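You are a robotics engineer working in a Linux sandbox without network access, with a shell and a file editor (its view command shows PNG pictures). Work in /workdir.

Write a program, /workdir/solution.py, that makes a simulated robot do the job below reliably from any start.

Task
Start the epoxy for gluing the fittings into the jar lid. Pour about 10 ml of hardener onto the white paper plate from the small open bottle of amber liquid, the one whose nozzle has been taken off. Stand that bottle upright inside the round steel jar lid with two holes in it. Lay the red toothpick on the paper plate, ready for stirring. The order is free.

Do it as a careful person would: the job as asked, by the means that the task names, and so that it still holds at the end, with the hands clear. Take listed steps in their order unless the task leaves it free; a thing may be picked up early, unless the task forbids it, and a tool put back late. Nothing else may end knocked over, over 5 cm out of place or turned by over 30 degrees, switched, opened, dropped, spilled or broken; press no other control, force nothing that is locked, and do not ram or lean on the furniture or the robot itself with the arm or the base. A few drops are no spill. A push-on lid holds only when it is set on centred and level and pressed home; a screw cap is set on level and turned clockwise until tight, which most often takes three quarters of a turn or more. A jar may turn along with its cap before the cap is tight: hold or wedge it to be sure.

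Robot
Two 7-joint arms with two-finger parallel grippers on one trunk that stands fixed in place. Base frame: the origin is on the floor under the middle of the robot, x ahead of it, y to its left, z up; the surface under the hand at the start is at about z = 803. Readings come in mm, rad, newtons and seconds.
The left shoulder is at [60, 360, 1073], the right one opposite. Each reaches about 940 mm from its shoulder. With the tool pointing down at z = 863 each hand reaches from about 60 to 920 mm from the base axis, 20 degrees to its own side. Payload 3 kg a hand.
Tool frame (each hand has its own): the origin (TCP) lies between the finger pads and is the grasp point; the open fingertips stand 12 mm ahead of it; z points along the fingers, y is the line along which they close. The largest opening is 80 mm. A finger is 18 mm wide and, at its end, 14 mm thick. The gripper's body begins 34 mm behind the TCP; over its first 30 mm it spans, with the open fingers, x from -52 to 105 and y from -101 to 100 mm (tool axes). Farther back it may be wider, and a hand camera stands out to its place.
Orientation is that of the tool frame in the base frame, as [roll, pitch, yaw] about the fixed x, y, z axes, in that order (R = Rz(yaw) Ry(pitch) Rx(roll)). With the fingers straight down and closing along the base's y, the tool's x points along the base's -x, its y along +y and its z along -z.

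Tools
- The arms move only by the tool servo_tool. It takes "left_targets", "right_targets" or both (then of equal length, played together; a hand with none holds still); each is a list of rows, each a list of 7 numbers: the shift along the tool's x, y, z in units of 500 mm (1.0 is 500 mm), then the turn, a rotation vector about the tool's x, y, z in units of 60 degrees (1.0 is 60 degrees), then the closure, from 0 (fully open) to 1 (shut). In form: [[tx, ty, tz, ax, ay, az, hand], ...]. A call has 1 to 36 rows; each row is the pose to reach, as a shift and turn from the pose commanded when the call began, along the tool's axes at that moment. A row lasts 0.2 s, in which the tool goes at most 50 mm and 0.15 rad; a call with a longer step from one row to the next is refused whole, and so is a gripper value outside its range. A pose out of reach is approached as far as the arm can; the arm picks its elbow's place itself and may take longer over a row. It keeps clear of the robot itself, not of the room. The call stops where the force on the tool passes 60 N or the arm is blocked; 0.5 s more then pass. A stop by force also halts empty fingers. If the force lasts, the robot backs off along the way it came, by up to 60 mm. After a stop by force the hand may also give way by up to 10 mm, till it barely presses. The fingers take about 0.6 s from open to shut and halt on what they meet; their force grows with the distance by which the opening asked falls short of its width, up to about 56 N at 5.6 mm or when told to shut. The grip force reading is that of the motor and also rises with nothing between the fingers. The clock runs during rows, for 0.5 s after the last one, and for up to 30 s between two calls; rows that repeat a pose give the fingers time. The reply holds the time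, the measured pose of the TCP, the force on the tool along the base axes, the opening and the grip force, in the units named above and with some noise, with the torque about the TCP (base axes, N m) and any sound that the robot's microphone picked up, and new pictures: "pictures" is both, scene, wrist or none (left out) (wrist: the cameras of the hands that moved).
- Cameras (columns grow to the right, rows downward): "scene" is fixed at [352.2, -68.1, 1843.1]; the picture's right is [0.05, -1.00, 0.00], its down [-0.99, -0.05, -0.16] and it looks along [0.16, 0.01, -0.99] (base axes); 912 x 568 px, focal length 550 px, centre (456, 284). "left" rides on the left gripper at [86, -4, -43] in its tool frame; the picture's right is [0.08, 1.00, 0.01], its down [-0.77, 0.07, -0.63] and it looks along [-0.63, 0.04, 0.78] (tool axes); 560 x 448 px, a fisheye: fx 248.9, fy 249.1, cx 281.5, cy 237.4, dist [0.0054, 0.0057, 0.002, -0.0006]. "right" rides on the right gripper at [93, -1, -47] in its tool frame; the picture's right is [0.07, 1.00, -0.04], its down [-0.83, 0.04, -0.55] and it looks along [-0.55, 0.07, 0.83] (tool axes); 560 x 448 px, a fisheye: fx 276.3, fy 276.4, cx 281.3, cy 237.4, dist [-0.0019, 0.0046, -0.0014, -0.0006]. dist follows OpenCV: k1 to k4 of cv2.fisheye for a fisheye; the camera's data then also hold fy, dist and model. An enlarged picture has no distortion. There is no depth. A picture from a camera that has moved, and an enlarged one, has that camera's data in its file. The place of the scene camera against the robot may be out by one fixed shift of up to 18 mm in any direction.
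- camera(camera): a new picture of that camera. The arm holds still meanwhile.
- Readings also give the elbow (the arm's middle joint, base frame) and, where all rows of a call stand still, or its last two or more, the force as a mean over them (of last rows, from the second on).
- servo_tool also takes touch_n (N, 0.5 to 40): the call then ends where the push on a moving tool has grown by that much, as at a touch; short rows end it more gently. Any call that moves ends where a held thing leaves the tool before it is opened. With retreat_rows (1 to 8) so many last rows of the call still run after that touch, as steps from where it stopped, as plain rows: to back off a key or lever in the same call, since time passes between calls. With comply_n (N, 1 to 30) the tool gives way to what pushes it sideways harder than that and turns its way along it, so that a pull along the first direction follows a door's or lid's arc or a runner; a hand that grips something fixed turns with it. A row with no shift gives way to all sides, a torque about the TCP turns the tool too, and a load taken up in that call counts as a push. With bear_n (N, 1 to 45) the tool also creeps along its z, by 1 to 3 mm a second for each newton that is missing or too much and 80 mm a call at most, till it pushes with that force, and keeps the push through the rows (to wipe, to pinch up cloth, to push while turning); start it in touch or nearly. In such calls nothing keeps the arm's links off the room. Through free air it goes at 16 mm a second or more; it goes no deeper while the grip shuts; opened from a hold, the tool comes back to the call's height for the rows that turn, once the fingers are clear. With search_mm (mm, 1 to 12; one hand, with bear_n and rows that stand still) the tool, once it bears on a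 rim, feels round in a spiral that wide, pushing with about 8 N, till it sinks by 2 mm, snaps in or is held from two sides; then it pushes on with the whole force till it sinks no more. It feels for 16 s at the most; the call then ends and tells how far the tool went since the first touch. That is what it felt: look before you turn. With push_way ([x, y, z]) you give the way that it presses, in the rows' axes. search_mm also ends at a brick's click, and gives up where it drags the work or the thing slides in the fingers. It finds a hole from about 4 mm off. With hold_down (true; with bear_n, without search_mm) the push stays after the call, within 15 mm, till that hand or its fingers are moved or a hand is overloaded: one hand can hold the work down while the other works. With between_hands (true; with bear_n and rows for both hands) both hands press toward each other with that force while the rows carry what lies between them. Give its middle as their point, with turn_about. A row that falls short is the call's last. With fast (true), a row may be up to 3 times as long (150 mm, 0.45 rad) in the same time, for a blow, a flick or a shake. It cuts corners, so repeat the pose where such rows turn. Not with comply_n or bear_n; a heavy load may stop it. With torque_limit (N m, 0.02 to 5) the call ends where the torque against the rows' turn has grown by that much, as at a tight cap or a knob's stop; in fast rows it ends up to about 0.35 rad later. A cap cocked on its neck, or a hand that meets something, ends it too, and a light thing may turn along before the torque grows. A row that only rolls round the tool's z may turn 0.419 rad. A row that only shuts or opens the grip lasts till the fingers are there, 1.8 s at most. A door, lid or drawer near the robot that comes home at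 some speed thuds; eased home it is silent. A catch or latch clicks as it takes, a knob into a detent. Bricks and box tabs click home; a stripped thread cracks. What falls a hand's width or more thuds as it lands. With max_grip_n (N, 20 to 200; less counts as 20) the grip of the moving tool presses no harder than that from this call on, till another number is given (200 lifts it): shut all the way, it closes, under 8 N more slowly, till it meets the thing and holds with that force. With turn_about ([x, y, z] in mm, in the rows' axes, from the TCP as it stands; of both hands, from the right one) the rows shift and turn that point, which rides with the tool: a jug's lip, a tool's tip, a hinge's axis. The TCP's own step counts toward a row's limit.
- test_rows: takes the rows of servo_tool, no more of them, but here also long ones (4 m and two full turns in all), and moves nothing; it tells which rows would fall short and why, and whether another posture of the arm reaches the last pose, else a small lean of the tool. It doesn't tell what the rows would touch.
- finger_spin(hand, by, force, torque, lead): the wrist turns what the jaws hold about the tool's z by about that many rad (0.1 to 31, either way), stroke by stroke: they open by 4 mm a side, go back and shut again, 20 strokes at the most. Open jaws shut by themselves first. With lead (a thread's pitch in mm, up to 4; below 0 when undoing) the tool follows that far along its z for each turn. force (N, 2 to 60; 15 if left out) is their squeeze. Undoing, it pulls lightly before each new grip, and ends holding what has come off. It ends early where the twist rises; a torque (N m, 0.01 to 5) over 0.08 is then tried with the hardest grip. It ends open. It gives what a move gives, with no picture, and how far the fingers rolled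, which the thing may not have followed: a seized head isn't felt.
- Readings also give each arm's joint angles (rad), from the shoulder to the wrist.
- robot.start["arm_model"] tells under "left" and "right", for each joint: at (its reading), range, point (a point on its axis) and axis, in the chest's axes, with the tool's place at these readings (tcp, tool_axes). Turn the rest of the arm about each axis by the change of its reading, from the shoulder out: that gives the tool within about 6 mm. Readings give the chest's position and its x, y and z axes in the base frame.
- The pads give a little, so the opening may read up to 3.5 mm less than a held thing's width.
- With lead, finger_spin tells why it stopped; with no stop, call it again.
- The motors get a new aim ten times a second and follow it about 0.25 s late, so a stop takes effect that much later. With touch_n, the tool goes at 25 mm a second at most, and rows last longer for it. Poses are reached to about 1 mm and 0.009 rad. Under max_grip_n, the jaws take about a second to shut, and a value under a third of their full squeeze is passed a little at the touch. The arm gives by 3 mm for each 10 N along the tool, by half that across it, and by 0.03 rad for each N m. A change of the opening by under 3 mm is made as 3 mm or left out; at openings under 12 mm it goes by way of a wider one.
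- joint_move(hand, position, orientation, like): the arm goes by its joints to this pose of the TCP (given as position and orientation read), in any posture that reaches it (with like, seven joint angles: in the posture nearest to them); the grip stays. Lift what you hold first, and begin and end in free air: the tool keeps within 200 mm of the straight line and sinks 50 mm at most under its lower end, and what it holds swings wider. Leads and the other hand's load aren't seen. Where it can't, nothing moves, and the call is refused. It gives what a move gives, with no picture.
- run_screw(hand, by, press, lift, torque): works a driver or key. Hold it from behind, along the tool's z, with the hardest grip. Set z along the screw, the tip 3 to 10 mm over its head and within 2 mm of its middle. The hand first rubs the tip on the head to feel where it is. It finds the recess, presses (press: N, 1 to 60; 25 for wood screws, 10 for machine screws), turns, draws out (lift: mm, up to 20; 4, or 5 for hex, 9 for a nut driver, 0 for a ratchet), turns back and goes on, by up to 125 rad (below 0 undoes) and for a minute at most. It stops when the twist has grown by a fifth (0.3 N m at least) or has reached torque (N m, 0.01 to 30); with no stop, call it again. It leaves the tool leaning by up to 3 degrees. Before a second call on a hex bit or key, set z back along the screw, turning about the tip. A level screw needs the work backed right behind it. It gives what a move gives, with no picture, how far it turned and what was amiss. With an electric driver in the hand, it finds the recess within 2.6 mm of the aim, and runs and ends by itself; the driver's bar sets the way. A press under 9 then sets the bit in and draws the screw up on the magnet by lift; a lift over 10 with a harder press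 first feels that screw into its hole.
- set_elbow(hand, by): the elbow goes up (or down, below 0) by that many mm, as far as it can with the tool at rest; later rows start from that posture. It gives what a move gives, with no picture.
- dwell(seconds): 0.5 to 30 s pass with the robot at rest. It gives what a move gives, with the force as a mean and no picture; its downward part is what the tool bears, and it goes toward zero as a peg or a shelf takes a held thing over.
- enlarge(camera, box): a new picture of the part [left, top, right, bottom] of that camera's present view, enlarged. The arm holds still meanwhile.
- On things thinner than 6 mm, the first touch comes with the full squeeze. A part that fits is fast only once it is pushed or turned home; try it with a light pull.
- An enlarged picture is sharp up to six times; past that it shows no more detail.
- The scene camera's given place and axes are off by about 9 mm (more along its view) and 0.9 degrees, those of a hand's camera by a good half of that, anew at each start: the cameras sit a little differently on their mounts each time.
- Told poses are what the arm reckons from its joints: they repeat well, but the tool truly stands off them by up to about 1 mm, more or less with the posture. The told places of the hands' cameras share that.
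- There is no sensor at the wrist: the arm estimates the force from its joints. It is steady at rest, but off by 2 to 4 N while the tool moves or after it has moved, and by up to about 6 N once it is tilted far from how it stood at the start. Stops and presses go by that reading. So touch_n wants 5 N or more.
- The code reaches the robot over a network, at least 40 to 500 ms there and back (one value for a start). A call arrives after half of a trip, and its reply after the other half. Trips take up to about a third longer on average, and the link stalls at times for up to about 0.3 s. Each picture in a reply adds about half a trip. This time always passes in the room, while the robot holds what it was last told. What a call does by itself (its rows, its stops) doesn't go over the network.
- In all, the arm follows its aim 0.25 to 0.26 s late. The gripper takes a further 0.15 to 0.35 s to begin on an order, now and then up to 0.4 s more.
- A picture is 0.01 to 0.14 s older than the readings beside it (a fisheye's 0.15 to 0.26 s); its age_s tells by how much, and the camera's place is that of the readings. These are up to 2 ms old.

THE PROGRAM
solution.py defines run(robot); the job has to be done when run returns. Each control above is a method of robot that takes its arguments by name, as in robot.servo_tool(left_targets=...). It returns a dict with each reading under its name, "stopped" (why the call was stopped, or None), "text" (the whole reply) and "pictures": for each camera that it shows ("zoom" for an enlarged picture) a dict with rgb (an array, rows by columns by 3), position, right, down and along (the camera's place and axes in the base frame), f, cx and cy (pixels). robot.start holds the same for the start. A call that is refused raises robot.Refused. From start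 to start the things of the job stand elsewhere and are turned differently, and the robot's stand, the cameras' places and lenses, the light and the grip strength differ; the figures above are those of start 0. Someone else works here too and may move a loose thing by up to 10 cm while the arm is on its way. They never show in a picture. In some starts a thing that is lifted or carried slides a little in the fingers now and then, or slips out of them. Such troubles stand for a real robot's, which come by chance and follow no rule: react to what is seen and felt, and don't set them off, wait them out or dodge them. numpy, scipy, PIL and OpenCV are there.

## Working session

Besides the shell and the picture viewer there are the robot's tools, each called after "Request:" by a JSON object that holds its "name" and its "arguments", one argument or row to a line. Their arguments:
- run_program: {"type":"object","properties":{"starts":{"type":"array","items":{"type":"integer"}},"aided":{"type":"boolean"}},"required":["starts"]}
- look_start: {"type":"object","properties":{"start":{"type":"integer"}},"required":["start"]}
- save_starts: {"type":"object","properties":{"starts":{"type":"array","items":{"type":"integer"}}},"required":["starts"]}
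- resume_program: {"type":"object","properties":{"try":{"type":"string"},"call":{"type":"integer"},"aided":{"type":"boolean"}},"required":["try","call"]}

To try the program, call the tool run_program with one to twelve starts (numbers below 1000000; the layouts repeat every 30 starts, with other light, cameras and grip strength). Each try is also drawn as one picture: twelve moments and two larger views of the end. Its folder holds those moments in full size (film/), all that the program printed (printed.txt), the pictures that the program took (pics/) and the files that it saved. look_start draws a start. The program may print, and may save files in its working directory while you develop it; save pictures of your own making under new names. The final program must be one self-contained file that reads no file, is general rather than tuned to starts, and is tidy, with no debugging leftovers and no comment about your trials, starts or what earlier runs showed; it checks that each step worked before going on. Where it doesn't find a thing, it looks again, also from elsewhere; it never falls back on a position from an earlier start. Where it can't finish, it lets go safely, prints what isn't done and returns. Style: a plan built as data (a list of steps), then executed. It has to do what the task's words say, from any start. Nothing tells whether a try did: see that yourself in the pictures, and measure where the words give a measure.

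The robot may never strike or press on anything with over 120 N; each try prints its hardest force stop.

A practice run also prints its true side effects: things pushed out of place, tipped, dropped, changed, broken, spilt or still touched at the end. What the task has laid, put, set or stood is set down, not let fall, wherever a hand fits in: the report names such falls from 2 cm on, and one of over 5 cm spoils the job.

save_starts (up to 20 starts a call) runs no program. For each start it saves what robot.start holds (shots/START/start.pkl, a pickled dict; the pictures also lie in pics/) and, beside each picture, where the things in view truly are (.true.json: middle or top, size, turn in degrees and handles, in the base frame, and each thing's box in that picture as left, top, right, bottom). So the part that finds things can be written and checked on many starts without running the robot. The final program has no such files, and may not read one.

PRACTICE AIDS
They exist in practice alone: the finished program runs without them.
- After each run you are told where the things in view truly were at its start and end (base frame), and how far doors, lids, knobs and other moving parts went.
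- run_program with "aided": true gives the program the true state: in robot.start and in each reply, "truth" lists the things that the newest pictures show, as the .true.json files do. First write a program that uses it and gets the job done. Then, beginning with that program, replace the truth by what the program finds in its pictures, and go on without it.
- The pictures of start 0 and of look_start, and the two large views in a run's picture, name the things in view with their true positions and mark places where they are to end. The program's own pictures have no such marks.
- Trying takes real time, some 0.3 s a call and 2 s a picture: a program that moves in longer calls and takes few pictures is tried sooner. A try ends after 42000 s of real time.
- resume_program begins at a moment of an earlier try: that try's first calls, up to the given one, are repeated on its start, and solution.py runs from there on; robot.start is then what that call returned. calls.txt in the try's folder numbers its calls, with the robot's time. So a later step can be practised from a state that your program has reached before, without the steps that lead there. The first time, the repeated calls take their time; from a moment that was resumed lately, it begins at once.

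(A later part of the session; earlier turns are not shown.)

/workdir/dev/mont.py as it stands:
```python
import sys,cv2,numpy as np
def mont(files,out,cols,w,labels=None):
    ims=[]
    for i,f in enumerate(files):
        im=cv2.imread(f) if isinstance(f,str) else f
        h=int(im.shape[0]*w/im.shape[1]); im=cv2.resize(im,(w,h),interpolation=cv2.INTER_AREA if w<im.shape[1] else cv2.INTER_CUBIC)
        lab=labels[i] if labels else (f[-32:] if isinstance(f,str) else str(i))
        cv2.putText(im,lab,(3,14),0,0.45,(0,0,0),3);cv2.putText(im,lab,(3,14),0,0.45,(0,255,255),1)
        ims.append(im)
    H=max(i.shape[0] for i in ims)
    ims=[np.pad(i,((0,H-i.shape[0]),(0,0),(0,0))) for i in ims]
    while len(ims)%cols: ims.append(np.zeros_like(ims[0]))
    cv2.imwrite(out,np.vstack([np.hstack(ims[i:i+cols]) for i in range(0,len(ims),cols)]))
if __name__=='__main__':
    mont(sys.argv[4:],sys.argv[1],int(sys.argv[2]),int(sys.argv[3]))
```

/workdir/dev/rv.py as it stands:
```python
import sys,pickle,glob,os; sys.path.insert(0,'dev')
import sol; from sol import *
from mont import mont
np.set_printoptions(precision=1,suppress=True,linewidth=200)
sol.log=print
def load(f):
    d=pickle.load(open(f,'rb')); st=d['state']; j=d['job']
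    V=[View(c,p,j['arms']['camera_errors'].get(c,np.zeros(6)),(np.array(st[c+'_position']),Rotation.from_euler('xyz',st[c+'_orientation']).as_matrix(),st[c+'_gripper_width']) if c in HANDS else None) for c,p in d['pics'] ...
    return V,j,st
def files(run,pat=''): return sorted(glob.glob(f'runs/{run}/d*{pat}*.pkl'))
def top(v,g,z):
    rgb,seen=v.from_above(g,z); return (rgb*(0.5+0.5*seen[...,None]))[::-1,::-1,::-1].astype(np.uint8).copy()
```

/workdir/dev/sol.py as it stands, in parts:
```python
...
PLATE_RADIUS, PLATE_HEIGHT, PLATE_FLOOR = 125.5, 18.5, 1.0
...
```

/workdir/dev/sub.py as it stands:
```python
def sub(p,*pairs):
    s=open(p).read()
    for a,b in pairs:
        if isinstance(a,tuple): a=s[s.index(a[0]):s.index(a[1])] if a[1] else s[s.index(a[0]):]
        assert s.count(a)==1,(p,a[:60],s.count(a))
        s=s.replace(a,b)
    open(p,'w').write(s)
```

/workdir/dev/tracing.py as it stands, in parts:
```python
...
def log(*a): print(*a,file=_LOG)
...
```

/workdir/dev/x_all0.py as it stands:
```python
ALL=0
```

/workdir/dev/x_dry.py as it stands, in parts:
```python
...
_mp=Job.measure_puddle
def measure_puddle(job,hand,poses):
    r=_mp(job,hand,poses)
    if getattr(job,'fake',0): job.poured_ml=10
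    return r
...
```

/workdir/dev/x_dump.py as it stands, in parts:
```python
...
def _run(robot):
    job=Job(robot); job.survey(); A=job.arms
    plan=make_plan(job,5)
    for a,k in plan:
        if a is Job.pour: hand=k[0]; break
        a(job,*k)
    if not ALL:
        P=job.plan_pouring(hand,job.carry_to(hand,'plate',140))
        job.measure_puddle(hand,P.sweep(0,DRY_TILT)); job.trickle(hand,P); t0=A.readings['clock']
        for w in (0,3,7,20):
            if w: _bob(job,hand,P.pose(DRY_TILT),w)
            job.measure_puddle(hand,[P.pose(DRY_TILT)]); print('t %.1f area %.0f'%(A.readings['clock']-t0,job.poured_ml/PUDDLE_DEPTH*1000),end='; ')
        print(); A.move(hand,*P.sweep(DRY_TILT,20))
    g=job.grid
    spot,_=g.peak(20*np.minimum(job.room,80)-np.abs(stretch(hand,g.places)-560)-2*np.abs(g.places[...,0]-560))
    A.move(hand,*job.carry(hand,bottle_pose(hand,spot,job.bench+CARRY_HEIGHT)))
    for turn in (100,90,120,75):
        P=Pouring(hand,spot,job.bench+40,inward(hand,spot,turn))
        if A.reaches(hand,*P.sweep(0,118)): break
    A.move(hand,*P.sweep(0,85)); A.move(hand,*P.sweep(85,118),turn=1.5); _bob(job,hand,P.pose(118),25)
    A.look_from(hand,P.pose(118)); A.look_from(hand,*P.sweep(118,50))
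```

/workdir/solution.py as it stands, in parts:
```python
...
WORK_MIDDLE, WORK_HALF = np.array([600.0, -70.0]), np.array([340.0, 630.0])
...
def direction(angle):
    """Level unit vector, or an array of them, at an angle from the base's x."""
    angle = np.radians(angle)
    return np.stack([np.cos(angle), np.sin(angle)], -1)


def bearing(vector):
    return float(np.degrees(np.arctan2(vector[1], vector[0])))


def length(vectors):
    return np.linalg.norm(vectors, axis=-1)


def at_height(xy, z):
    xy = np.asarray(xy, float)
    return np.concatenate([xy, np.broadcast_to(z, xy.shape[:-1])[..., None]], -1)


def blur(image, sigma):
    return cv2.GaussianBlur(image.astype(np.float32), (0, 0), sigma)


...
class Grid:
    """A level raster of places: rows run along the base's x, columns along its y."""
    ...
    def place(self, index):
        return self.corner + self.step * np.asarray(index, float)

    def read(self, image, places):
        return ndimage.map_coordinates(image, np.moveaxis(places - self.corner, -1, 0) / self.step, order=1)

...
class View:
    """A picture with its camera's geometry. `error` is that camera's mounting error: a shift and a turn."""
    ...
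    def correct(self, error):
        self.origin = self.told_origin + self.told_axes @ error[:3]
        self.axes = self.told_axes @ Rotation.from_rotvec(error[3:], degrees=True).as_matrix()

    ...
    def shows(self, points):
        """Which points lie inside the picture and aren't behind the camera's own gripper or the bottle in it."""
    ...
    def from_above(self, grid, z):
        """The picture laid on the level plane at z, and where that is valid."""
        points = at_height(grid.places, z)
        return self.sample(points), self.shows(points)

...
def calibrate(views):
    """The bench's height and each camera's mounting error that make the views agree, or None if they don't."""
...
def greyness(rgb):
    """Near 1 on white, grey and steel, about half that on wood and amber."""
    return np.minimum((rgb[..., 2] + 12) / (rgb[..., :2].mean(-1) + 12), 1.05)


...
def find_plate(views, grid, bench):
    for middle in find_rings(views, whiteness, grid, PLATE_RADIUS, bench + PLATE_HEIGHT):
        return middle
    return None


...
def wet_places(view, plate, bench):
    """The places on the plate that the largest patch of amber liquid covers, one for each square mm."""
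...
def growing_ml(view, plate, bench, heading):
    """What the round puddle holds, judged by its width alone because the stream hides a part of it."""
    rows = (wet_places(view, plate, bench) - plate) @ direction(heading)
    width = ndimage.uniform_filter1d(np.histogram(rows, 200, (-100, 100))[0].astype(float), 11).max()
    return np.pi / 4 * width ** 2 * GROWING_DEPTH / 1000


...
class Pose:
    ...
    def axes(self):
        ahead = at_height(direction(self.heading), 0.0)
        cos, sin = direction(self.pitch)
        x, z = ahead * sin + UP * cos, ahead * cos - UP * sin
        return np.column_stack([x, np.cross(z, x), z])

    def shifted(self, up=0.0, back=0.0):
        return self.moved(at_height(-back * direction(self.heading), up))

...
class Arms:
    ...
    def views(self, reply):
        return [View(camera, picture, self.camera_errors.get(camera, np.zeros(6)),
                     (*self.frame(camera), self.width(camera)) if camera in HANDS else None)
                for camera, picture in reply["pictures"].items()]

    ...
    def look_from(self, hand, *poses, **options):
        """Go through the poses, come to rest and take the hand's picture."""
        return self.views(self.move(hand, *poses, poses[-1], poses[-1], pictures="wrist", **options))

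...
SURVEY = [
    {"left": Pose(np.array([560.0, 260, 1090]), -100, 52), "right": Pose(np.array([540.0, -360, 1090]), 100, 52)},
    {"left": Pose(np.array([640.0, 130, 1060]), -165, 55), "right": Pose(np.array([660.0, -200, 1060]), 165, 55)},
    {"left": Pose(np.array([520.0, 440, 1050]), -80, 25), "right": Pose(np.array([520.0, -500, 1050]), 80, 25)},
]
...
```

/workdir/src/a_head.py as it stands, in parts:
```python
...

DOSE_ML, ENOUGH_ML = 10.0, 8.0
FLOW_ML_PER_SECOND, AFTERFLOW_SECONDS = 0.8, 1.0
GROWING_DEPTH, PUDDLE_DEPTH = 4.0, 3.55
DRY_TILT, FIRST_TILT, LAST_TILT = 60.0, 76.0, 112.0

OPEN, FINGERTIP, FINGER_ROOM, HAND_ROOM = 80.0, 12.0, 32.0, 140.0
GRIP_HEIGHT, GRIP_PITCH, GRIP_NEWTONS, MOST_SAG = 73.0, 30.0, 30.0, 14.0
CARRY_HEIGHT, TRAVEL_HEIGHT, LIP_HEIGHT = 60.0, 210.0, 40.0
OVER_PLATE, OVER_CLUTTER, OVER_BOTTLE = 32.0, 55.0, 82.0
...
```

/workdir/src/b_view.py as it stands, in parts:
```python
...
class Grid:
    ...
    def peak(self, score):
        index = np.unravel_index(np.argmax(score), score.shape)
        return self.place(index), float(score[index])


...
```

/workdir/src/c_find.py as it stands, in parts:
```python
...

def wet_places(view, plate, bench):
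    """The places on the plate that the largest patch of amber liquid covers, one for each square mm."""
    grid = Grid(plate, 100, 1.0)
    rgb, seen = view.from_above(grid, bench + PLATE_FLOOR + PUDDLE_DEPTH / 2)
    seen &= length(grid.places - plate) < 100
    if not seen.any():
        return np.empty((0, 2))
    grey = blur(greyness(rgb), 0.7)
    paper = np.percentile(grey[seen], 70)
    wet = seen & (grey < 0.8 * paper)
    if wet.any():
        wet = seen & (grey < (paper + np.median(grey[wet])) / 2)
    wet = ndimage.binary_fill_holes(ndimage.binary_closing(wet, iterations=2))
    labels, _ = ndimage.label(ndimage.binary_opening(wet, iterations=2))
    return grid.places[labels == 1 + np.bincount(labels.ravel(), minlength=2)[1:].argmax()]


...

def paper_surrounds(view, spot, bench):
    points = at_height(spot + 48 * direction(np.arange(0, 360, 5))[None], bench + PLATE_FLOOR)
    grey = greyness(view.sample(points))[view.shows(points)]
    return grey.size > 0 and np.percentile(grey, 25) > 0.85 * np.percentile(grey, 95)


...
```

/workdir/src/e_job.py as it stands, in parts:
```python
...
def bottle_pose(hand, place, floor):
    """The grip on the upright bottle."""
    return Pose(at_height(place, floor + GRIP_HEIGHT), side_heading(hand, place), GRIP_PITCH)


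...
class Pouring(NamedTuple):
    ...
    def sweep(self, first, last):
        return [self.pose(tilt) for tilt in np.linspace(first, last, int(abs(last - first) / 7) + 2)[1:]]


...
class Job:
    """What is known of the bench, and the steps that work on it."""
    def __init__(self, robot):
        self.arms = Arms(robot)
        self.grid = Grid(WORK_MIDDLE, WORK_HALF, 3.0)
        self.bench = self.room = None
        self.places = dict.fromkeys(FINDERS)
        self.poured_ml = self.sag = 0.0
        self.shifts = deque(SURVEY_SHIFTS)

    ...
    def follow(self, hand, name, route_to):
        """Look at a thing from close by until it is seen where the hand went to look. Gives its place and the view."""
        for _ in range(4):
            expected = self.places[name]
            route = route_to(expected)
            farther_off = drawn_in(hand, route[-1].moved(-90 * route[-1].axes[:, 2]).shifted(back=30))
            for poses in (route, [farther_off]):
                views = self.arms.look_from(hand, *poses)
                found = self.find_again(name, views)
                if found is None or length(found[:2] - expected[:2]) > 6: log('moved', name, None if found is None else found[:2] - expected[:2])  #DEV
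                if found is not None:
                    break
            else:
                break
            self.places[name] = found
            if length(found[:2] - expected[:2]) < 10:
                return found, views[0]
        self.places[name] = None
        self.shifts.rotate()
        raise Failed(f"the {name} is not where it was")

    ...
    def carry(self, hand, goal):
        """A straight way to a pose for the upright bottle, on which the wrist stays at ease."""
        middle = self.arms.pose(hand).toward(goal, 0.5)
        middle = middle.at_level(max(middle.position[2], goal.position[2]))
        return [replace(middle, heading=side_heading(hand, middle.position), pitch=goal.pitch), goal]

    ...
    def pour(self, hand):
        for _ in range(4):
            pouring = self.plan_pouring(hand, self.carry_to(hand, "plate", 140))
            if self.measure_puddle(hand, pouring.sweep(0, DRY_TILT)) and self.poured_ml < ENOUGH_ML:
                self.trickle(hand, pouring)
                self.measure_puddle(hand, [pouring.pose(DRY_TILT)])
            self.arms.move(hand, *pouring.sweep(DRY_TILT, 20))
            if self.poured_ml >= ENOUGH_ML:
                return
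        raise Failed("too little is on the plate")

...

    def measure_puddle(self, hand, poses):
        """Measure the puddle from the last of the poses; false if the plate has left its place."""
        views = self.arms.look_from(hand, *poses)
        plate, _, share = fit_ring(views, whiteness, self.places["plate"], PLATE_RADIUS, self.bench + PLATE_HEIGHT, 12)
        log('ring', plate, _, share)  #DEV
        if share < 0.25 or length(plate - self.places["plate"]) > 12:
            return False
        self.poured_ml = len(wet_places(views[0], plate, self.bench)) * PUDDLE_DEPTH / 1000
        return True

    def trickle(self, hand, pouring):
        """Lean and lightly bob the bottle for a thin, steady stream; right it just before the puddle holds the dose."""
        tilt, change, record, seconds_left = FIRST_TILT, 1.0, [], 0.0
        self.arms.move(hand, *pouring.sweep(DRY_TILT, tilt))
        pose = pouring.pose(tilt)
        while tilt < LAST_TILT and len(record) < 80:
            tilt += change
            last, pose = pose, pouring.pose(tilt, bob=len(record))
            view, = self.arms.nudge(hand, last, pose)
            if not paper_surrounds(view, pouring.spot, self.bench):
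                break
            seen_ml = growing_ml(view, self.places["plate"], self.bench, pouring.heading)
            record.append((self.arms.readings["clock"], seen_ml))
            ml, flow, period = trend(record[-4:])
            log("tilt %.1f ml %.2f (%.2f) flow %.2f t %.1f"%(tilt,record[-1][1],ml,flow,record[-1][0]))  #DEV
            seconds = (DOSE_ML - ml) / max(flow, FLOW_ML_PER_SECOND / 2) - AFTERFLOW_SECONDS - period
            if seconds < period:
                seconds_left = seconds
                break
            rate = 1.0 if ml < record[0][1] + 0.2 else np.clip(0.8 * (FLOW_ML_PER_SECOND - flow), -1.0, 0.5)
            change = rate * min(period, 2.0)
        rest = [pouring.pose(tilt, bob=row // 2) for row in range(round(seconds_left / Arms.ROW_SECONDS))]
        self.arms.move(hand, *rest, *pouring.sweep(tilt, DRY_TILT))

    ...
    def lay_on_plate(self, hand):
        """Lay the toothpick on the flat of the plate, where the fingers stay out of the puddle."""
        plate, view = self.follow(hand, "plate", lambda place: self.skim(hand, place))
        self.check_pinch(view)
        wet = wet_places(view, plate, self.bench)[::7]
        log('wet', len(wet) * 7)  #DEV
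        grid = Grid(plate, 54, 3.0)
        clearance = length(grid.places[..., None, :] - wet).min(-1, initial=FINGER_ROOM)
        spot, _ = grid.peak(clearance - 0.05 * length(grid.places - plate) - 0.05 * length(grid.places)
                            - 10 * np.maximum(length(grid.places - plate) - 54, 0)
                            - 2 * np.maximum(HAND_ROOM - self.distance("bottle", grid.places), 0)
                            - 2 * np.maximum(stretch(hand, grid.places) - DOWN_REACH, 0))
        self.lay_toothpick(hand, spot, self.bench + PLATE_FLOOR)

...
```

```bash
cd /workdir && cat > dev/cf.py <<'E'
import pickle,numpy as np
R=pickle.load(open('dev/replay.pkl','rb'))
def tr(t,m): 
    f,now=np.polyfit(t[-4:]-t[-1],m[-4:],1); return now,f,np.diff(t[-4:]).mean()
def outcome(policy):
    o=[]
    for d,r in R.items():
        t=np.array(r['t']);m=np.array(r['ml']); now,f,per=tr(t,m)
        actual=t[-1]+max(r['rest']-per-0.85,0)
        t=np.append(t,t[-1]+per*np.arange(1,6)); m=np.append(m,now+f*per*np.arange(1,6))
        for n in range(5,len(t)+1):
            a,b,c=tr(t[:n],m[:n]); s=policy(a,max(b,.4),c)
            if s<c: break
        o.append(r['fin']+1.1*f*(t[n-1]+max(s,0)-actual))
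    return np.array(o)
for c in (1,0.5,0,-0.5,-1):
  for d in (0,0.5,1,1.5):
    T=9
    for _ in range(4):
        o=outcome(lambda m,f,p:(T-m-d*(p-1))/f-p-c); T-=o.mean()-10
    print(c,d,'T %.2f sd %.2f range %.1f %.1f'%(T,o.std(),o.min(),o.max()))
E
python3 dev/cf.py
```

```text
1 0 T 9.61 sd 0.76 range 9.0 11.8
1 0.5 T 9.61 sd 0.73 range 9.0 11.6
1 1 T 9.61 sd 0.71 range 9.0 11.5
1 1.5 T 9.58 sd 0.70 range 9.0 11.5
0.5 0 T 9.17 sd 0.73 range 9.0 11.7
0.5 0.5 T 9.16 sd 0.71 range 9.0 11.6
0.5 1 T 9.16 sd 0.69 range 9.0 11.5
0.5 1.5 T 9.14 sd 0.68 range 9.0 11.4
0 0 T 8.71 sd 0.74 range 8.9 11.7
0 0.5 T 8.71 sd 0.71 range 8.9 11.4
0 1 T 8.70 sd 0.67 range 8.9 11.3
0 1.5 T 8.70 sd 0.68 range 8.9 11.2
-0.5 0 T 8.26 sd 0.74 range 8.8 11.6
-0.5 0.5 T 8.25 sd 0.70 range 8.8 11.4
-0.5 1 T 8.21 sd 0.69 range 8.8 11.3
-0.5 1.5 T 8.19 sd 0.67 range 8.8 11.1
-1 0 T 7.76 sd 0.74 range 8.8 11.5
-1 0.5 T 7.75 sd 0.70 range 8.8 11.3
-1 1 T 7.74 sd 0.68 range 8.8 11.3
-1 1.5 T 7.74 sd 0.66 range 8.8 11.1
```

```bash
cd /workdir && cat > dev/t_fov.py <<'E'
import sys,glob,json,cv2,os,pickle
sys.path.insert(0,'dev'); sys.path.insert(0,'.')
from solution import *
def view(f):
    p=json.load(open(f[:-3]+'json')); p['rgb']=cv2.imread(f)[:,:,::-1]; return View(f[:-4].split('_')[-1],p)
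for d in sorted(glob.glob('runs/%s_*'%sys.argv[1])):
    al=sorted(glob.glob(d+'/pics/*.png')); V=[view(f) for f in al[3:10]]
    z0,E0=calibrate(V)
    for i,v in enumerate(V[:6]): P=SURVEY[i//2][v.camera]; v.hand=(P.position,P.axes,80)
    z,E=calibrate(V); p=find_plate(V,Grid(WORK_MIDDLE,WORK_HALF,3.0),z)
    W=[view(f) for f in al]
    for w in W: w.correct(E[w.camera])
    low=[i for i,w in enumerate(W) if w.origin[2]<z+115 and length(w.origin[:2]-p)<150]
    k=max(i for i in low if i-1 in low and i-2 in low and i-3 in low); v=W[k]
    hd=bearing(v.axes[:,2])+180; c=wet_places(v,p,z).mean(0); c2=wet_places(W[k+1],p,z).mean(0); h=v.origin[2]-z
    ml=[growing_ml(W[i],p,z,hd) for i in range(k-4,k+1)]
    o=[]
    for up in (0,15,25):
        s=np.arange(-30,60.)[:,None]
        ok=np.all([v.shows(at_height(c+s*direction(hd)+e*direction(hd+90),z+2-up)) for e in (-28,28)],0)
        o.append(int(s[ok].max()))
    v.correct(E0[v.camera])
    print(d[14:],'h %.1f dh %.1f'%(h,v.origin[2]-z0-h),'back %.0f'%length(v.origin[:2]-c),'margins',o,'parallax %.1f'%((c-c2)@direction(hd)),np.round(ml,1))
E
python3 dev/t_fov.py '02[67]'
```

```text
130 h 48.3 dh 0.2 back 54 margins [37, 31, 27] parallax 2.3 [4.4 5.2 6.  7.1 7.9]
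131 h 58.1 dh 0.1 back 65 margins [57, 53, 51] parallax -10.2 [5.4 6.1 7.  7.6 8.1]
132 h 55.0 dh 0.2 back 72 margins [59, 59, 57] parallax 1.3 [4.6 5.4 6.4 7.1 8. ]
133 h 48.5 dh 0.1 back 56 margins [39, 34, 30] parallax 3.5 [3.2 4.2 5.3 6.6 7.6]
134 h 53.7 dh 0.3 back 68 margins [59, 54, 52] parallax 1.3 [1.5 0.8 3.5 4.6 5.7]
135 h 53.2 dh 0.1 back 70 margins [59, 55, 52] parallax 1.3 [3.4 4.7 5.5 6.5 7.5]
136 h 70.1 dh 0.1 back 65 margins [41, 36, 32] parallax 0.9 [3.7 4.8 5.6 6.7 7.7]
137 h 53.4 dh 0.2 back 73 margins [57, 51, 47] parallax -0.1 [4.7 5.7 6.6 7.3 7.9]
138 h 65.2 dh 0.2 back 74 margins [59, 59, 56] parallax 1.1 [5.3 6.  6.7 7.6 8.2]
139 h 64.2 dh 0.2 back 61 margins [45, 41, 38] parallax 0.9 [5.8 6.5 6.8 7.8 8.4]
140 h 42.3 dh 0.3 back 63 margins [50, 43, 38] parallax 1.6 [4.6 5.4 6.  6.9 7.7]
141 h 61.8 dh 0.1 back 62 margins [42, 36, 33] parallax 0.4 [3.4 4.5 5.6 6.3 7. ]
142 h 51.9 dh 0.2 back 67 margins [55, 50, 47] parallax 0.1 [5.4 6.  6.8 7.4 8.3]
143 h 50.2 dh 0.1 back 61 margins [51, 47, 44] parallax 1.9 [5.  5.5 6.8 7.3 8.9]
144 h 47.8 dh 0.1 back 54 margins [52, 49, 47] parallax -0.3 [6.  6.6 7.3 7.9 9.1]
145 h 52.2 dh 0.2 back 72 margins [59, 55, 53] parallax 0.6 [4.8 5.7 6.4 7.3 8. ]
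146 h 53.8 dh 0.2 back 64 margins [55, 51, 49] parallax -0.0 [5.3 6.  6.9 7.4 8.2]
147 h 59.9 dh 0.0 back 66 margins [48, 43, 40] parallax 2.8 [5.1 6.1 6.8 7.7 8.2]
148 h 42.1 dh 0.2 back 56 margins [46, 40, 36] parallax -0.1 [0.5 0.9 2.8 4.1 5.7]
149 h 55.2 dh 0.0 back 66 margins [59, 58, 56] parallax -0.6 [1.1 2.3 3.9 4.9 6.7]
```

```bash
cd /workdir && cat > dev/mkpour.py <<'E'
import sys,glob,json,cv2,os,pickle
sys.path.insert(0,'dev'); sys.path.insert(0,'.')
from solution import *
def pic(f):
    p=json.load(open(f[:-3]+'json')); p['rgb']=cv2.imread(f)[:,:,::-1]; return f[:-4].split('_')[-1],p
R=pickle.load(open('dev/pours.pkl','rb')) if os.path.exists('dev/pours.pkl') else {}
for d in sorted(glob.glob('runs/%s_*'%sys.argv[1])):
    al=sorted(glob.glob(d+'/pics/*.png')); V=[View(*pic(f)) for f in al[3:10]]
    for i,v in enumerate(V[:6]): P=SURVEY[i//2][v.camera]; v.hand=(P.position,P.axes,80)
    z,E=calibrate(V); p=find_plate(V,Grid(WORK_MIDDLE,WORK_HALF,3.0),z)
    W=[View(*pic(f)) for f in al]
    for w in W: w.correct(E[w.camera])
    low=[i for i,w in enumerate(W) if w.origin[2]<z+125 and length(w.origin[:2]-p)<150]
    k=max(i for i in low if i-1 in low and i-2 in low and i-3 in low); low=[i for i in low if i<=k]
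    R[d[5:]]=dict(z=z,p=p,E=E,hd=bearing(W[k].axes[:,2])+180,low=[al[i] for i in low],before=al[low[0]-1],after=al[k+1],pick=al[-8],end=al[-7:-3])
pickle.dump(R,open('dev/pours.pkl','wb'))
E
python3 dev/mkpour.py '02[67]'; cat > dev/pl.py <<'E'
from rv import *
import json
R=pickle.load(open('dev/pours.pkl','rb'))
def view(f,r):
    p=json.load(open(f[:-3]+'json')); p['rgb']=cv2.imread(f)[:,:,::-1]; c=f[:-4].split('_')[-1]; return View(c,p,r['E'][c])
E
python3 - <<'E'
import sys; sys.path.insert(0,'dev')
from pl import *
ims=[];lab=[]
for d,r in R.items():
    o=[]
    for f in (r['low'][-4],r['low'][-1],r['after'],r['pick']):
        v=view(f,r); g=Grid(r['p'],100,1.); rgb,seen=v.from_above(g,r['z']+2.8); seen&=length(g.places-r['p'])<100
        gr=blur(greyness(rgb),.7); paper=np.percentile(gr[seen],70); c=wet_places(view(r['low'][-1],r),r['p'],r['z']).mean(0); rad=length(g.places-c)
        o.append('%.2f %.2f/%.2f'%(*np.percentile(gr[rad<13],(30,75))/paper,np.percentile(gr[seen&(rad>38)&(rad<60)],15)/paper))
        if d[-3:] in('134','131','133') and f!=r['pick']:
            ims+=[rgb[...,::-1].astype(np.uint8).copy(),cv2.applyColorMap(np.clip((gr/paper-.5)*500*seen,0,255).astype(np.uint8),cv2.COLORMAP_JET)]; lab+=[d[-3:],'']
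    print(d[-3:],*o,sep=' | ')
mont(ims,'/tmp/m1.png',6,260,lab)
E
```

```text
130 | 0.53 0.63/0.98 | 0.52 0.60/0.98 | 0.62 0.64/0.99 | 0.67 0.68/0.99
131 | 0.59 0.68/0.99 | 0.58 0.65/0.98 | 0.64 0.68/1.00 | 0.67 0.70/0.95
132 | 0.54 0.62/0.99 | 0.51 0.59/0.99 | 0.64 0.66/1.00 | 0.66 0.66/0.99
133 | 0.54 0.63/0.97 | 0.51 0.57/0.97 | 0.60 0.63/0.98 | 0.65 0.66/0.98
134 | 0.58 0.69/0.99 | 0.53 0.60/0.99 | 0.64 0.66/1.00 | 0.66 0.68/1.00
135 | 0.57 0.64/0.97 | 0.58 0.62/0.97 | 0.67 0.68/0.98 | 0.72 0.73/0.98
136 | 0.55 0.60/0.98 | 0.55 0.59/0.98 | 0.64 0.65/0.99 | 0.68 0.69/0.98
137 | 0.60 0.66/0.98 | 0.59 0.64/0.98 | 0.66 0.68/1.00 | 0.70 0.73/0.99
138 | 0.51 0.58/0.98 | 0.51 0.56/0.98 | 0.61 0.63/0.99 | 0.66 0.67/0.99
139 | 0.57 0.60/0.98 | 0.55 0.59/0.98 | 0.62 0.63/1.00 | 0.66 0.66/0.99
140 | 0.52 0.59/0.97 | 0.52 0.57/0.98 | 0.61 0.64/0.99 | 0.66 0.67/0.98
141 | 0.60 0.66/0.99 | 0.60 0.64/0.99 | 0.65 0.67/1.00 | 0.68 0.70/0.98
142 | 0.60 0.64/0.99 | 0.59 0.63/0.99 | 0.67 0.69/0.99 | 0.70 0.70/0.99
143 | 0.55 0.61/0.98 | 0.57 0.61/0.98 | 0.66 0.68/0.99 | 0.69 0.70/0.99
144 | 0.60 0.64/0.98 | 0.60 0.64/0.98 | 0.67 0.68/1.00 | 0.68 0.70/0.98
145 | 0.55 0.61/0.98 | 0.55 0.60/0.98 | 0.64 0.66/0.99 | 0.67 0.68/0.98
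146 | 0.58 0.64/0.98 | 0.59 0.63/0.98 | 0.67 0.68/1.00 | 0.69 0.70/0.99
147 | 0.52 0.62/0.98 | 0.54 0.61/0.98 | 0.61 0.64/1.00 | 0.64 0.65/0.99
148 | 0.55 0.72/0.98 | 0.46 0.53/0.98 | 0.58 0.60/0.99 | 0.63 0.64/0.99
149 | 0.60 0.69/0.98 | 0.55 0.60/0.98 | 0.66 0.67/0.99 | 0.65 0.68/0.99
```

View /tmp/m1.png

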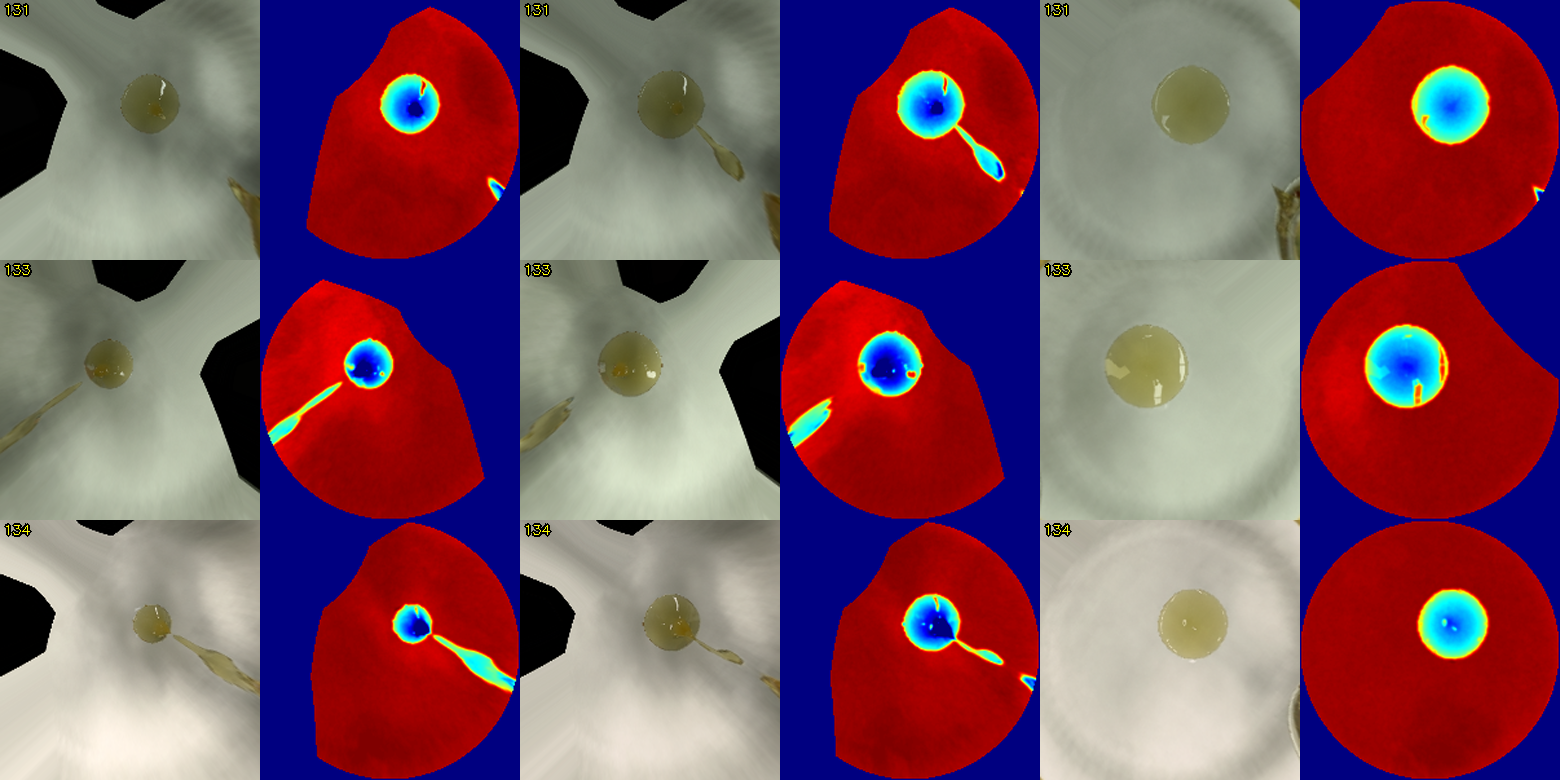

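```bash
cd /workdir && cat > dev/t_disc.py <<'E'
from pl import *
ZZ=float(sys.argv[1])
def find_puddle(view, plate, bench):
    """Middle and radius of the round patch of amber liquid on the plate, without the stream that runs into it."""
    grid = Grid(plate, 100, 0.7)
    rgb, seen = view.from_above(grid, bench + PLATE_FLOOR + ZZ)
    seen &= length(grid.places - plate) < 100
    grey = blur(greyness(rgb), 1)
    wet = seen & (grey < 0.89 * np.percentile(np.append(grey[seen], 0), 70))
    depth = grid.step * ndimage.distance_transform_edt(ndimage.binary_fill_holes(ndimage.binary_closing(wet, iterations=4)))
    middle, radius = grid.peak(depth)
    if radius < 3:
        return plate, 0.0
    edge = grid.places[(depth == grid.step) & (length(grid.places - middle) < 1.5 * radius)]
    disc = least_squares(lambda disc: length(edge - disc[:2]) - disc[2], [*middle, radius], loss="cauchy", f_scale=0.7,
                         bounds=([-np.inf, -np.inf, 0], [np.inf, np.inf, 1.3 * radius])).x
    return disc[:2], disc[2]
O=pickle.load(open('dev/replay.pkl','rb'))
for d,r in R.items():
    A=lambda f:np.pi*find_puddle(view(f,r),r['p'],r['z'])[1]**2/1000
    ml=[4*A(f) for f in r['low']]; e=[A(f) for f in r['end']]
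    o=O['runs/'+d]; o.update(ml=ml[-len(o['t']):],said=A(r['after'])*3.3,fin=A(r['pick'])*3)
    if len(sys.argv)>2: print(d[-3:],'%.1f|'%A(r['before']),' '.join('%.1f'%m for m in ml[-13:]),'| after %.2f pick %.2f'%(A(r['after']),A(r['pick'])),'ratio %.2f'%(A(r['pick'])/A(r['after'])),'end',' '.join('%.2f'%x for x in e))
pickle.dump(O,open('dev/replay2.pkl','wb'))
E
python3 dev/t_disc.py 0.5 v; sed -i "s#open('dev/replay.pkl'#open('dev/replay2.pkl'#; s/for d in (0,0.5,1,1.5)/for d in (0,1)/" dev/cf.py; python3 dev/cf.py
```

```text
130 0.0| 0.0 0.0 0.0 0.6 1.1 2.2 3.2 4.0 4.9 5.9 6.6 7.9 8.7 | after 3.16 pick 4.03 ratio 1.28 end 3.94 3.88 4.00 3.98
131 0.0| 0.0 0.3 0.8 1.4 2.3 3.0 4.0 5.0 5.9 6.6 7.5 8.1 8.7 | after 2.78 pick 3.30 ratio 1.19 end 3.22 3.22 3.26 3.26
132 0.0| 0.0 0.4 0.8 1.3 2.1 2.7 3.4 4.3 5.2 6.0 7.2 7.8 8.7 | after 2.71 pick 3.23 ratio 1.19 end 3.31 3.23 3.30 3.22
133 0.0| 0.0 0.0 0.0 0.0 0.0 0.7 1.3 2.6 3.6 4.6 5.6 7.0 8.0 | after 3.21 pick 4.05 ratio 1.26 end 3.89 3.86 3.91 3.93
134 0.0| 0.0 0.0 0.0 0.0 0.0 0.0 0.6 1.1 1.9 2.9 3.9 5.1 6.2 | after 2.25 pick 2.85 ratio 1.27 end 2.70 2.53 2.69 2.50
135 0.0| 0.0 0.0 0.0 0.2 0.6 1.3 2.1 3.1 3.8 5.1 6.1 7.2 8.1 | after 2.73 pick 3.27 ratio 1.20 end 0.00 3.28 3.45 3.30
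136 0.0| 0.0 0.0 0.0 0.2 2.4 1.9 2.3 3.3 4.2 5.2 6.2 7.2 8.3 | after 2.68 pick 3.22 ratio 1.20 end 0.00 3.14 3.31 3.22
137 0.0| 0.0 0.0 0.2 0.8 1.5 2.3 3.4 4.2 5.2 6.3 7.2 7.9 8.7 | after 2.72 pick 3.42 ratio 1.26 end 3.23 3.30 3.26 3.33
138 0.0| 0.2 0.5 1.0 1.4 2.2 3.1 4.0 4.9 5.8 6.6 7.4 8.2 8.9 | after 2.82 pick 3.31 ratio 1.17 end 3.43 3.42 3.43 3.39
139 0.0| 0.6 1.2 1.8 2.5 3.3 4.2 4.9 5.6 6.4 7.0 7.4 8.5 9.1 | after 2.87 pick 3.47 ratio 1.21 end 3.51 3.45 3.51 3.50
140 0.0| 0.0 0.3 0.7 1.2 2.0 2.8 3.6 4.6 5.4 6.2 6.9 7.9 8.6 | after 2.87 pick 3.46 ratio 1.21 end 3.58 3.49 3.60 3.52
141 0.0| 0.0 0.0 0.0 0.1 0.6 1.1 1.9 2.7 3.7 4.8 5.9 6.7 7.4 | after 2.46 pick 3.06 ratio 1.24 end 2.91 2.88 2.91 2.91
142 0.0| 0.6 1.0 1.6 2.3 3.1 3.8 4.4 5.1 6.0 6.6 7.4 8.1 8.9 | after 2.77 pick 3.26 ratio 1.18 end 3.13 3.22 3.11 3.21
143 0.0| 0.0 0.2 0.6 1.1 1.9 2.6 3.4 4.2 5.4 6.1 7.3 8.1 9.3 | after 2.95 pick 3.63 ratio 1.23 end 0.00 3.72 0.00 3.67
144 0.0| 0.1 0.5 1.1 1.8 2.9 3.7 4.7 5.4 6.4 7.2 7.9 8.6 9.8 | after 2.79 pick 3.17 ratio 1.14 end 3.10 3.15 3.14 3.17
145 0.0| 0.0 0.7 0.6 1.1 1.9 2.7 3.8 4.5 5.4 6.2 7.0 8.0 8.7 | after 2.87 pick 3.29 ratio 1.15 end 3.22 3.11 3.23 3.14
146 0.0| 0.0 0.5 1.0 1.7 2.4 3.0 4.0 4.7 6.0 6.9 7.7 8.3 9.1 | after 2.76 pick 3.23 ratio 1.17 end 3.20 3.17 3.26 3.24
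147 0.0| 0.0 0.2 0.3 1.0 1.7 2.7 3.7 4.6 5.7 6.6 7.4 8.3 8.9 | after 3.02 pick 3.44 ratio 1.14 end 3.35 3.31 3.39 3.33
148 0.0| 0.0 0.0 0.0 0.0 0.0 0.0 0.0 0.4 0.8 2.0 3.2 4.7 6.5 | after 3.02 pick 3.59 ratio 1.19 end 3.57 3.61 3.60 3.58
149 0.0| 0.0 0.0 0.0 0.0 0.0 0.0 0.2 0.6 1.4 2.7 4.3 5.5 7.3 | after 2.71 pick 3.47 ratio 1.28 end 3.47 3.19 3.31 3.19
1 0 T 10.59 sd 0.75 range 8.6 11.8
1 1 T 10.55 sd 0.62 range 8.6 11.4
0.5 0 T 10.10 sd 0.74 range 8.6 11.7
0.5 1 T 10.08 sd 0.63 range 8.7 11.4
0 0 T 9.62 sd 0.75 range 8.7 11.7
0 1 T 9.61 sd 0.65 range 8.7 11.4
-0.5 0 T 9.16 sd 0.79 range 8.5 11.7
-0.5 1 T 9.15 sd 0.70 range 8.5 11.3
-1 0 T 8.68 sd 0.81 range 8.4 11.6
-1 1 T 8.67 sd 0.71 range 8.4 11.3
```

```bash
cd /workdir && cp solution.py dev/final_20of20.py && rm -rf dev/src_20 && cp -r src dev/src_20 && python3 - <<'E'
import sys; sys.path.insert(0,'dev')
from sub import sub
sub('src/a_head.py',
(("DOSE_ML, ENOUGH_ML =","DRY_TILT, FIRST"),'''DOSE_ML, ENOUGH_ML, AFTERFLOW_ML = 10.0, 8.0, 0.7
FLOW_ML_PER_SECOND = 0.7
FRESH_DEPTH, SPREAD_DEPTH = 3.7, 3.05  # of the puddle
'''),
("60.0, 210.0, 40.0","60.0, 210.0, 55.0"))
s=open('src/c_find.py').read()
sub('src/c_find.py',(("def wet_places(","def paper_surrounds("),'''def find_puddle(view, plate, bench):
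    """Middle and radius of the round patch of amber liquid on the plate, without the stream that runs into it."""
    grid = Grid(plate, 100, 0.7)
    rgb, seen = view.from_above(grid, bench + PLATE_FLOOR + 0.5)
    seen &= length(grid.places - plate) < 100
    grey = blur(greyness(rgb), 1)
    paper = np.percentile(grey[seen], 70) if seen.any() else 0
    wet = ndimage.binary_fill_holes(ndimage.binary_closing(seen & (grey < 0.89 * paper), iterations=4))
    middle, radius = grid.peak(grid.step * ndimage.distance_transform_edt(wet))
    if radius < 4:
        return plate, 0.0
    edge = grid.places[wet & ~ndimage.binary_erosion(wet) & (length(grid.places - middle) < 1.5 * radius)]
    fit = least_squares(lambda disc: length(edge - disc[:2]) - disc[2], [*middle, radius], loss="cauchy", f_scale=0.7,
                        bounds=([-np.inf, -np.inf, 0], [np.inf, np.inf, 1.5 * radius]))
    return fit.x[:2], fit.x[2]


'''))
sub('src/e_job.py',
("self.poured_ml = self.sag = 0.0","self.poured_ml = self.spread_area = self.sag = 0.0"),
("pouring.sweep(0, DRY_TILT)) and self","pouring.sweep(0, DRY_TILT), spread=True) and self"),
(("    def measure_puddle(","        views = self.arms.look_from(hand, *poses)\n        plate, _, share"),
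'''    def puddle_ml(self, view, spread=False):
        """What the puddle holds. Liquid from an earlier pouring has spread and lies thinner than the fresh."""
        area = np.pi * find_puddle(view, self.places["plate"], self.bench)[1] ** 2
        if spread:
            self.spread_area = area
        return (self.spread_area * SPREAD_DEPTH + (area - self.spread_area) * FRESH_DEPTH) / 1000

    def measure_puddle(self, hand, poses, spread=False):
        """Measure the puddle from the last of the poses; false if the plate has left its place."""
'''),
("len(wet_places(views[0], plate, self.bench)) * PUDDLE_DEPTH / 1000","self.puddle_ml(views[0], spread)"),
('''            seen_ml = growing_ml(view, self.places["plate"], self.bench, pouring.heading)
            record.append((self.arms.readings["clock"], seen_ml))
''','''            record.append((self.arms.readings["clock"], self.puddle_ml(view)))
'''),
(("            seconds = (DOSE_ML - ml)","            change = rate"),
'''            flowing = ml > record[0][1] + 0.25
            seconds = (DOSE_ML - AFTERFLOW_ML - ml) / max(flow, FLOW_ML_PER_SECOND / 2) - 1.5 * period
            if flowing and seconds < period:
                seconds_left = seconds
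                break
            rate = np.clip(0.85 * (FLOW_ML_PER_SECOND - flow), -1.0, 0.5) if flowing else 1.0
'''),
('''        wet = wet_places(view, plate, self.bench)[::7]
        log('wet', len(wet) * 7)  #DEV
''','''        puddle, radius = find_puddle(view, plate, self.bench)
        log('wet', np.pi * radius ** 2)  #DEV
'''),
("length(grid.places[..., None, :] - wet).min(-1, initial=FINGER_ROOM)","np.minimum(length(grid.places - puddle) - radius, FINGER_ROOM)"))
sub('dev/x_dry.py',("def measure_puddle(job,hand,poses):\n    r=_mp(job,hand,poses)","def measure_puddle(job,hand,poses,**k):\n    r=_mp(job,hand,poses,**k)"))
sub('dev/x_dump.py',(("    if not ALL:","    g=job.grid"),'''    if not ALL:
        if FIRST:
            tr=Job.trickle; n=[]
            def trickle(job,hand,P):
                global DOSE_ML
                DOSE_ML=10.0 if n else FIRST[int(job.places['plate'][0]>600)+int(job.places['plate'][0]>700)]; n.append(1); tr(job,hand,P)
            Job.trickle=trickle
        job.pour(hand); print('said %.2f'%job.poured_ml)
        v,=A.look_from(hand,*job.carry(hand,bottle_pose(hand,job.places['plate'],job.bench+CARRY_HEIGHT).shifted(back=100)))
        print('spread %.2f'%job.puddle_ml(v,True))
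'''))
open('dev/x_all0.py','w').write('ALL=0;FIRST=None\n'); open('dev/x_top.py','w').write('ALL=0;FIRST=(7.3,4.0,6.5)\n')
E
sed -n '/def pour(self/,/the toothpick$/p' src/e_job.py; bash dev/mk.sh dev/x_dump.py dev/x_all0.py
```

```text
    def pour(self, hand):
        for _ in range(4):
            pouring = self.plan_pouring(hand, self.carry_to(hand, "plate", 140))
            if self.measure_puddle(hand, pouring.sweep(0, DRY_TILT), spread=True) and self.poured_ml < ENOUGH_ML:
                self.trickle(hand, pouring)
                self.measure_puddle(hand, [pouring.pose(DRY_TILT)])
            self.arms.move(hand, *pouring.sweep(DRY_TILT, 20))
            if self.poured_ml >= ENOUGH_ML:
                return
        raise Failed("too little is on the plate")

    def plan_pouring(self, hand, plate):
        """Pour toward the near side of the plate, with a heading at which the arm can lean the bottle all the way."""
        arm = from_shoulder(hand, plate)
        for offset, turn in product((np.clip(length(arm) - 760, 25, 45), 55, 70), (100, 90, 120)):
            spot = plate - offset * arm / length(arm)
            pouring = Pouring(hand, spot, self.bench, inward(hand, spot, turn))
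            if self.arms.reaches(hand, *pouring.sweep(0, 100)):
                return pouring
        raise Failed(f"the {hand} hand can't pour on the plate")

    def puddle_ml(self, view, spread=False):
        """What the puddle holds. Liquid from an earlier pouring has spread and lies thinner than the fresh."""
        area = np.pi * find_puddle(view, self.places["plate"], self.bench)[1] ** 2
        if spread:
            self.spread_area = area
        return (self.spread_area * SPREAD_DEPTH + (area - self.spread_area) * FRESH_DEPTH) / 1000

    def measure_puddle(self, hand, poses, spread=False):
        """Measure the puddle from the last of the poses; false if the plate has left its place."""
        views = self.arms.look_from(hand, *poses)
        plate, _, share = fit_ring(views, whiteness, self.places["plate"], PLATE_RADIUS, self.bench + PLATE_HEIGHT, 12)
        log('ring', plate, _, share)  #DEV
        if share < 0.25 or length(plate - self.places["plate"]) > 12:
            return False
        self.poured_ml = self.puddle_ml(views[0], spread)
        return True

    def trickle(self, hand, pouring):
        """Lean and lightly bob the bottle for a thin, steady stream; right it just before the puddle holds the dose."""
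        tilt, change, record, seconds_left = FIRST_TILT, 1.0, [], 0.0
        self.arms.move(hand, *pouring.sweep(DRY_TILT, tilt))
        pose = pouring.pose(tilt)
        while tilt < LAST_TILT and len(record) < 80:
            tilt += change
            last, pose = pose, pouring.pose(tilt, bob=len(record))
            view, = self.arms.nudge(hand, last, pose)
            if not paper_surrounds(view, pouring.spot, self.bench):
                break
            record.append((self.arms.readings["clock"], self.puddle_ml(view)))
            ml, flow, period = trend(record[-4:])
            log("tilt %.1f ml %.2f (%.2f) flow %.2f t %.1f"%(tilt,record[-1][1],ml,flow,record[-1][0]))  #DEV
            flowing = ml > record[0][1] + 0.25
            seconds = (DOSE_ML - AFTERFLOW_ML - ml) / max(flow, FLOW_ML_PER_SECOND / 2) - 1.5 * period
            if flowing and seconds < period:
                seconds_left = seconds
                break
            rate = np.clip(0.85 * (FLOW_ML_PER_SECOND - flow), -1.0, 0.5) if flowing else 1.0
            change = rate * min(period, 2.0)
        rest = [pouring.pose(tilt, bob=row // 2) for row in range(round(seconds_left / Arms.ROW_SECONDS))]
        self.arms.move(hand, *rest, *pouring.sweep(tilt, DRY_TILT))

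    # -------- the toothpick
```

Request:
{"name": "run_program", "arguments": {
  "starts": [100,102,103],
  "aided": true
}}

```text
start 100: the program ran to its end; ended at 121 s after 52 calls; force stops 0; side effects: hardener tipped; spilled 60 ml or g; hardener is still touched; something was spilt; picture: runs/028_start100/film.png
truly, at the start (base frame, mm): epoxy hardener bottle middle [430.0, 137.0, 854.0], turned 95.0 degrees; paper plate middle [723.0, 5.0, 806.0], turned -103.0 degrees; steel jar lid middle [527.0, -379.0, 811.0], turned 76.0 degrees; red toothpick middle [569.0, 17.0, 797.0], turned 60.0 degrees; hardener nozzle middle [586.0, 303.0, 817.0], turned -93.0 degrees; hardener tip cap middle [584.0, 281.0, 807.0], turned -93.0 degrees; blue toothpick middle [739.0, 370.0, 797.0], turned -48.0 degrees; brass ball valve middle [811.0, 260.0, 804.0], turned -93.0 degrees; red valve lever middle [822.0, 247.0, 809.0], turned to 24.0 degrees (shut 90.0, open 0.0); green toothpick middle [735.0, 421.0, 797.0], turned -140.0 degrees; blue shop towel middle [755.0, -319.0, 807.0], its own corners [[696.0, -256.0, 799.0], [692.0, -267.0, 804.0], [676.0, -276.0, 805.0], [697.0, -256.0, 814.0]], 29% lying open; resin tip cap middle [934.0, 49.0, 935.0], turned -68.0 degrees; wooden mixing stick middle [784.0, -161.0, 797.0], turned -3.0 degrees; resin nozzle middle [934.0, 49.0, 921.0], turned -68.0 degrees
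truly, at the end (base frame, mm): 
truly, parts that move: red valve lever turns from 90 (shut) to 0 (open) degrees: 24 at the start, 24 to 24 on the way, 24 at the end
said 10.22
spread 8.39

start 102: the program ran to its end; ended at 127 s after 41 calls; force stops 0; side effects: hardener tipped; spilled 65 ml or g; hardener is still touched; something was spilt; picture: runs/028_start102/film.png
truly, at the start (base frame, mm): epoxy hardener bottle middle [427.0, 433.0, 853.0], turned 146.0 degrees; paper plate middle [494.0, -74.0, 805.0], turned -70.0 degrees; steel jar lid middle [733.0, 93.0, 810.0], turned 131.0 degrees; red toothpick middle [572.0, 189.0, 796.0], turned 111.0 degrees; hardener nozzle middle [520.0, 384.0, 816.0], turned -86.0 degrees; hardener tip cap middle [522.0, 361.0, 807.0], turned -86.0 degrees; green toothpick middle [631.0, 450.0, 796.0], turned -49.0 degrees; blue toothpick middle [690.0, 475.0, 796.0], turned -71.0 degrees; brass ball valve middle [749.0, 372.0, 803.0], turned -86.0 degrees
truly, at the end (base frame, mm): epoxy hardener bottle middle [575.0, 343.0, 937.0], turned 153.0 degrees; paper plate middle [494.0, -74.0, 805.0], turned -70.0 degrees; steel jar lid middle [733.0, 93.0, 810.0], turned 131.0 degrees; red toothpick middle [572.0, 189.0, 796.0], turned 111.0 degrees; hardener tip cap middle [522.0, 361.0, 807.0], turned -86.0 degrees; hardener nozzle middle [520.0, 384.0, 816.0], turned -86.0 degrees; brass ball valve middle [749.0, 372.0, 803.0], turned -86.0 degrees; red valve lever middle [762.0, 360.0, 808.0], turned to 24.0 degrees (shut 90.0, open 0.0); air hose coupler middle [857.0, 383.0, 806.0], turned -32.0 degrees; hand brush middle [700.0, -613.0, 813.0], turned -136.0 degrees; vacuum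 gauge middle [963.0, 308.0, 814.0], turned -152.0 degrees
truly, parts that move: red valve lever turns from 90 (shut) to 0 (open) degrees: 24 at the start, 24 to 24 on the way, 24 at the end
said 10.98
spread 8.91

start 103: the program ran to its end; ended at 124 s after 48 calls; force stops 0; side effects: hardener tipped; spilled 52 ml or g; hardener is still touched; something was spilt; picture: runs/028_start103/film.png
truly, at the start (base frame, mm): 
truly, at the end (base frame, mm): 
truly, parts that move: red valve lever turns from 90 (shut) to 0 (open) degrees: 24 at the start, 24 to 24 on the way, 24 at the end
said 10.07
spread 8.17
```

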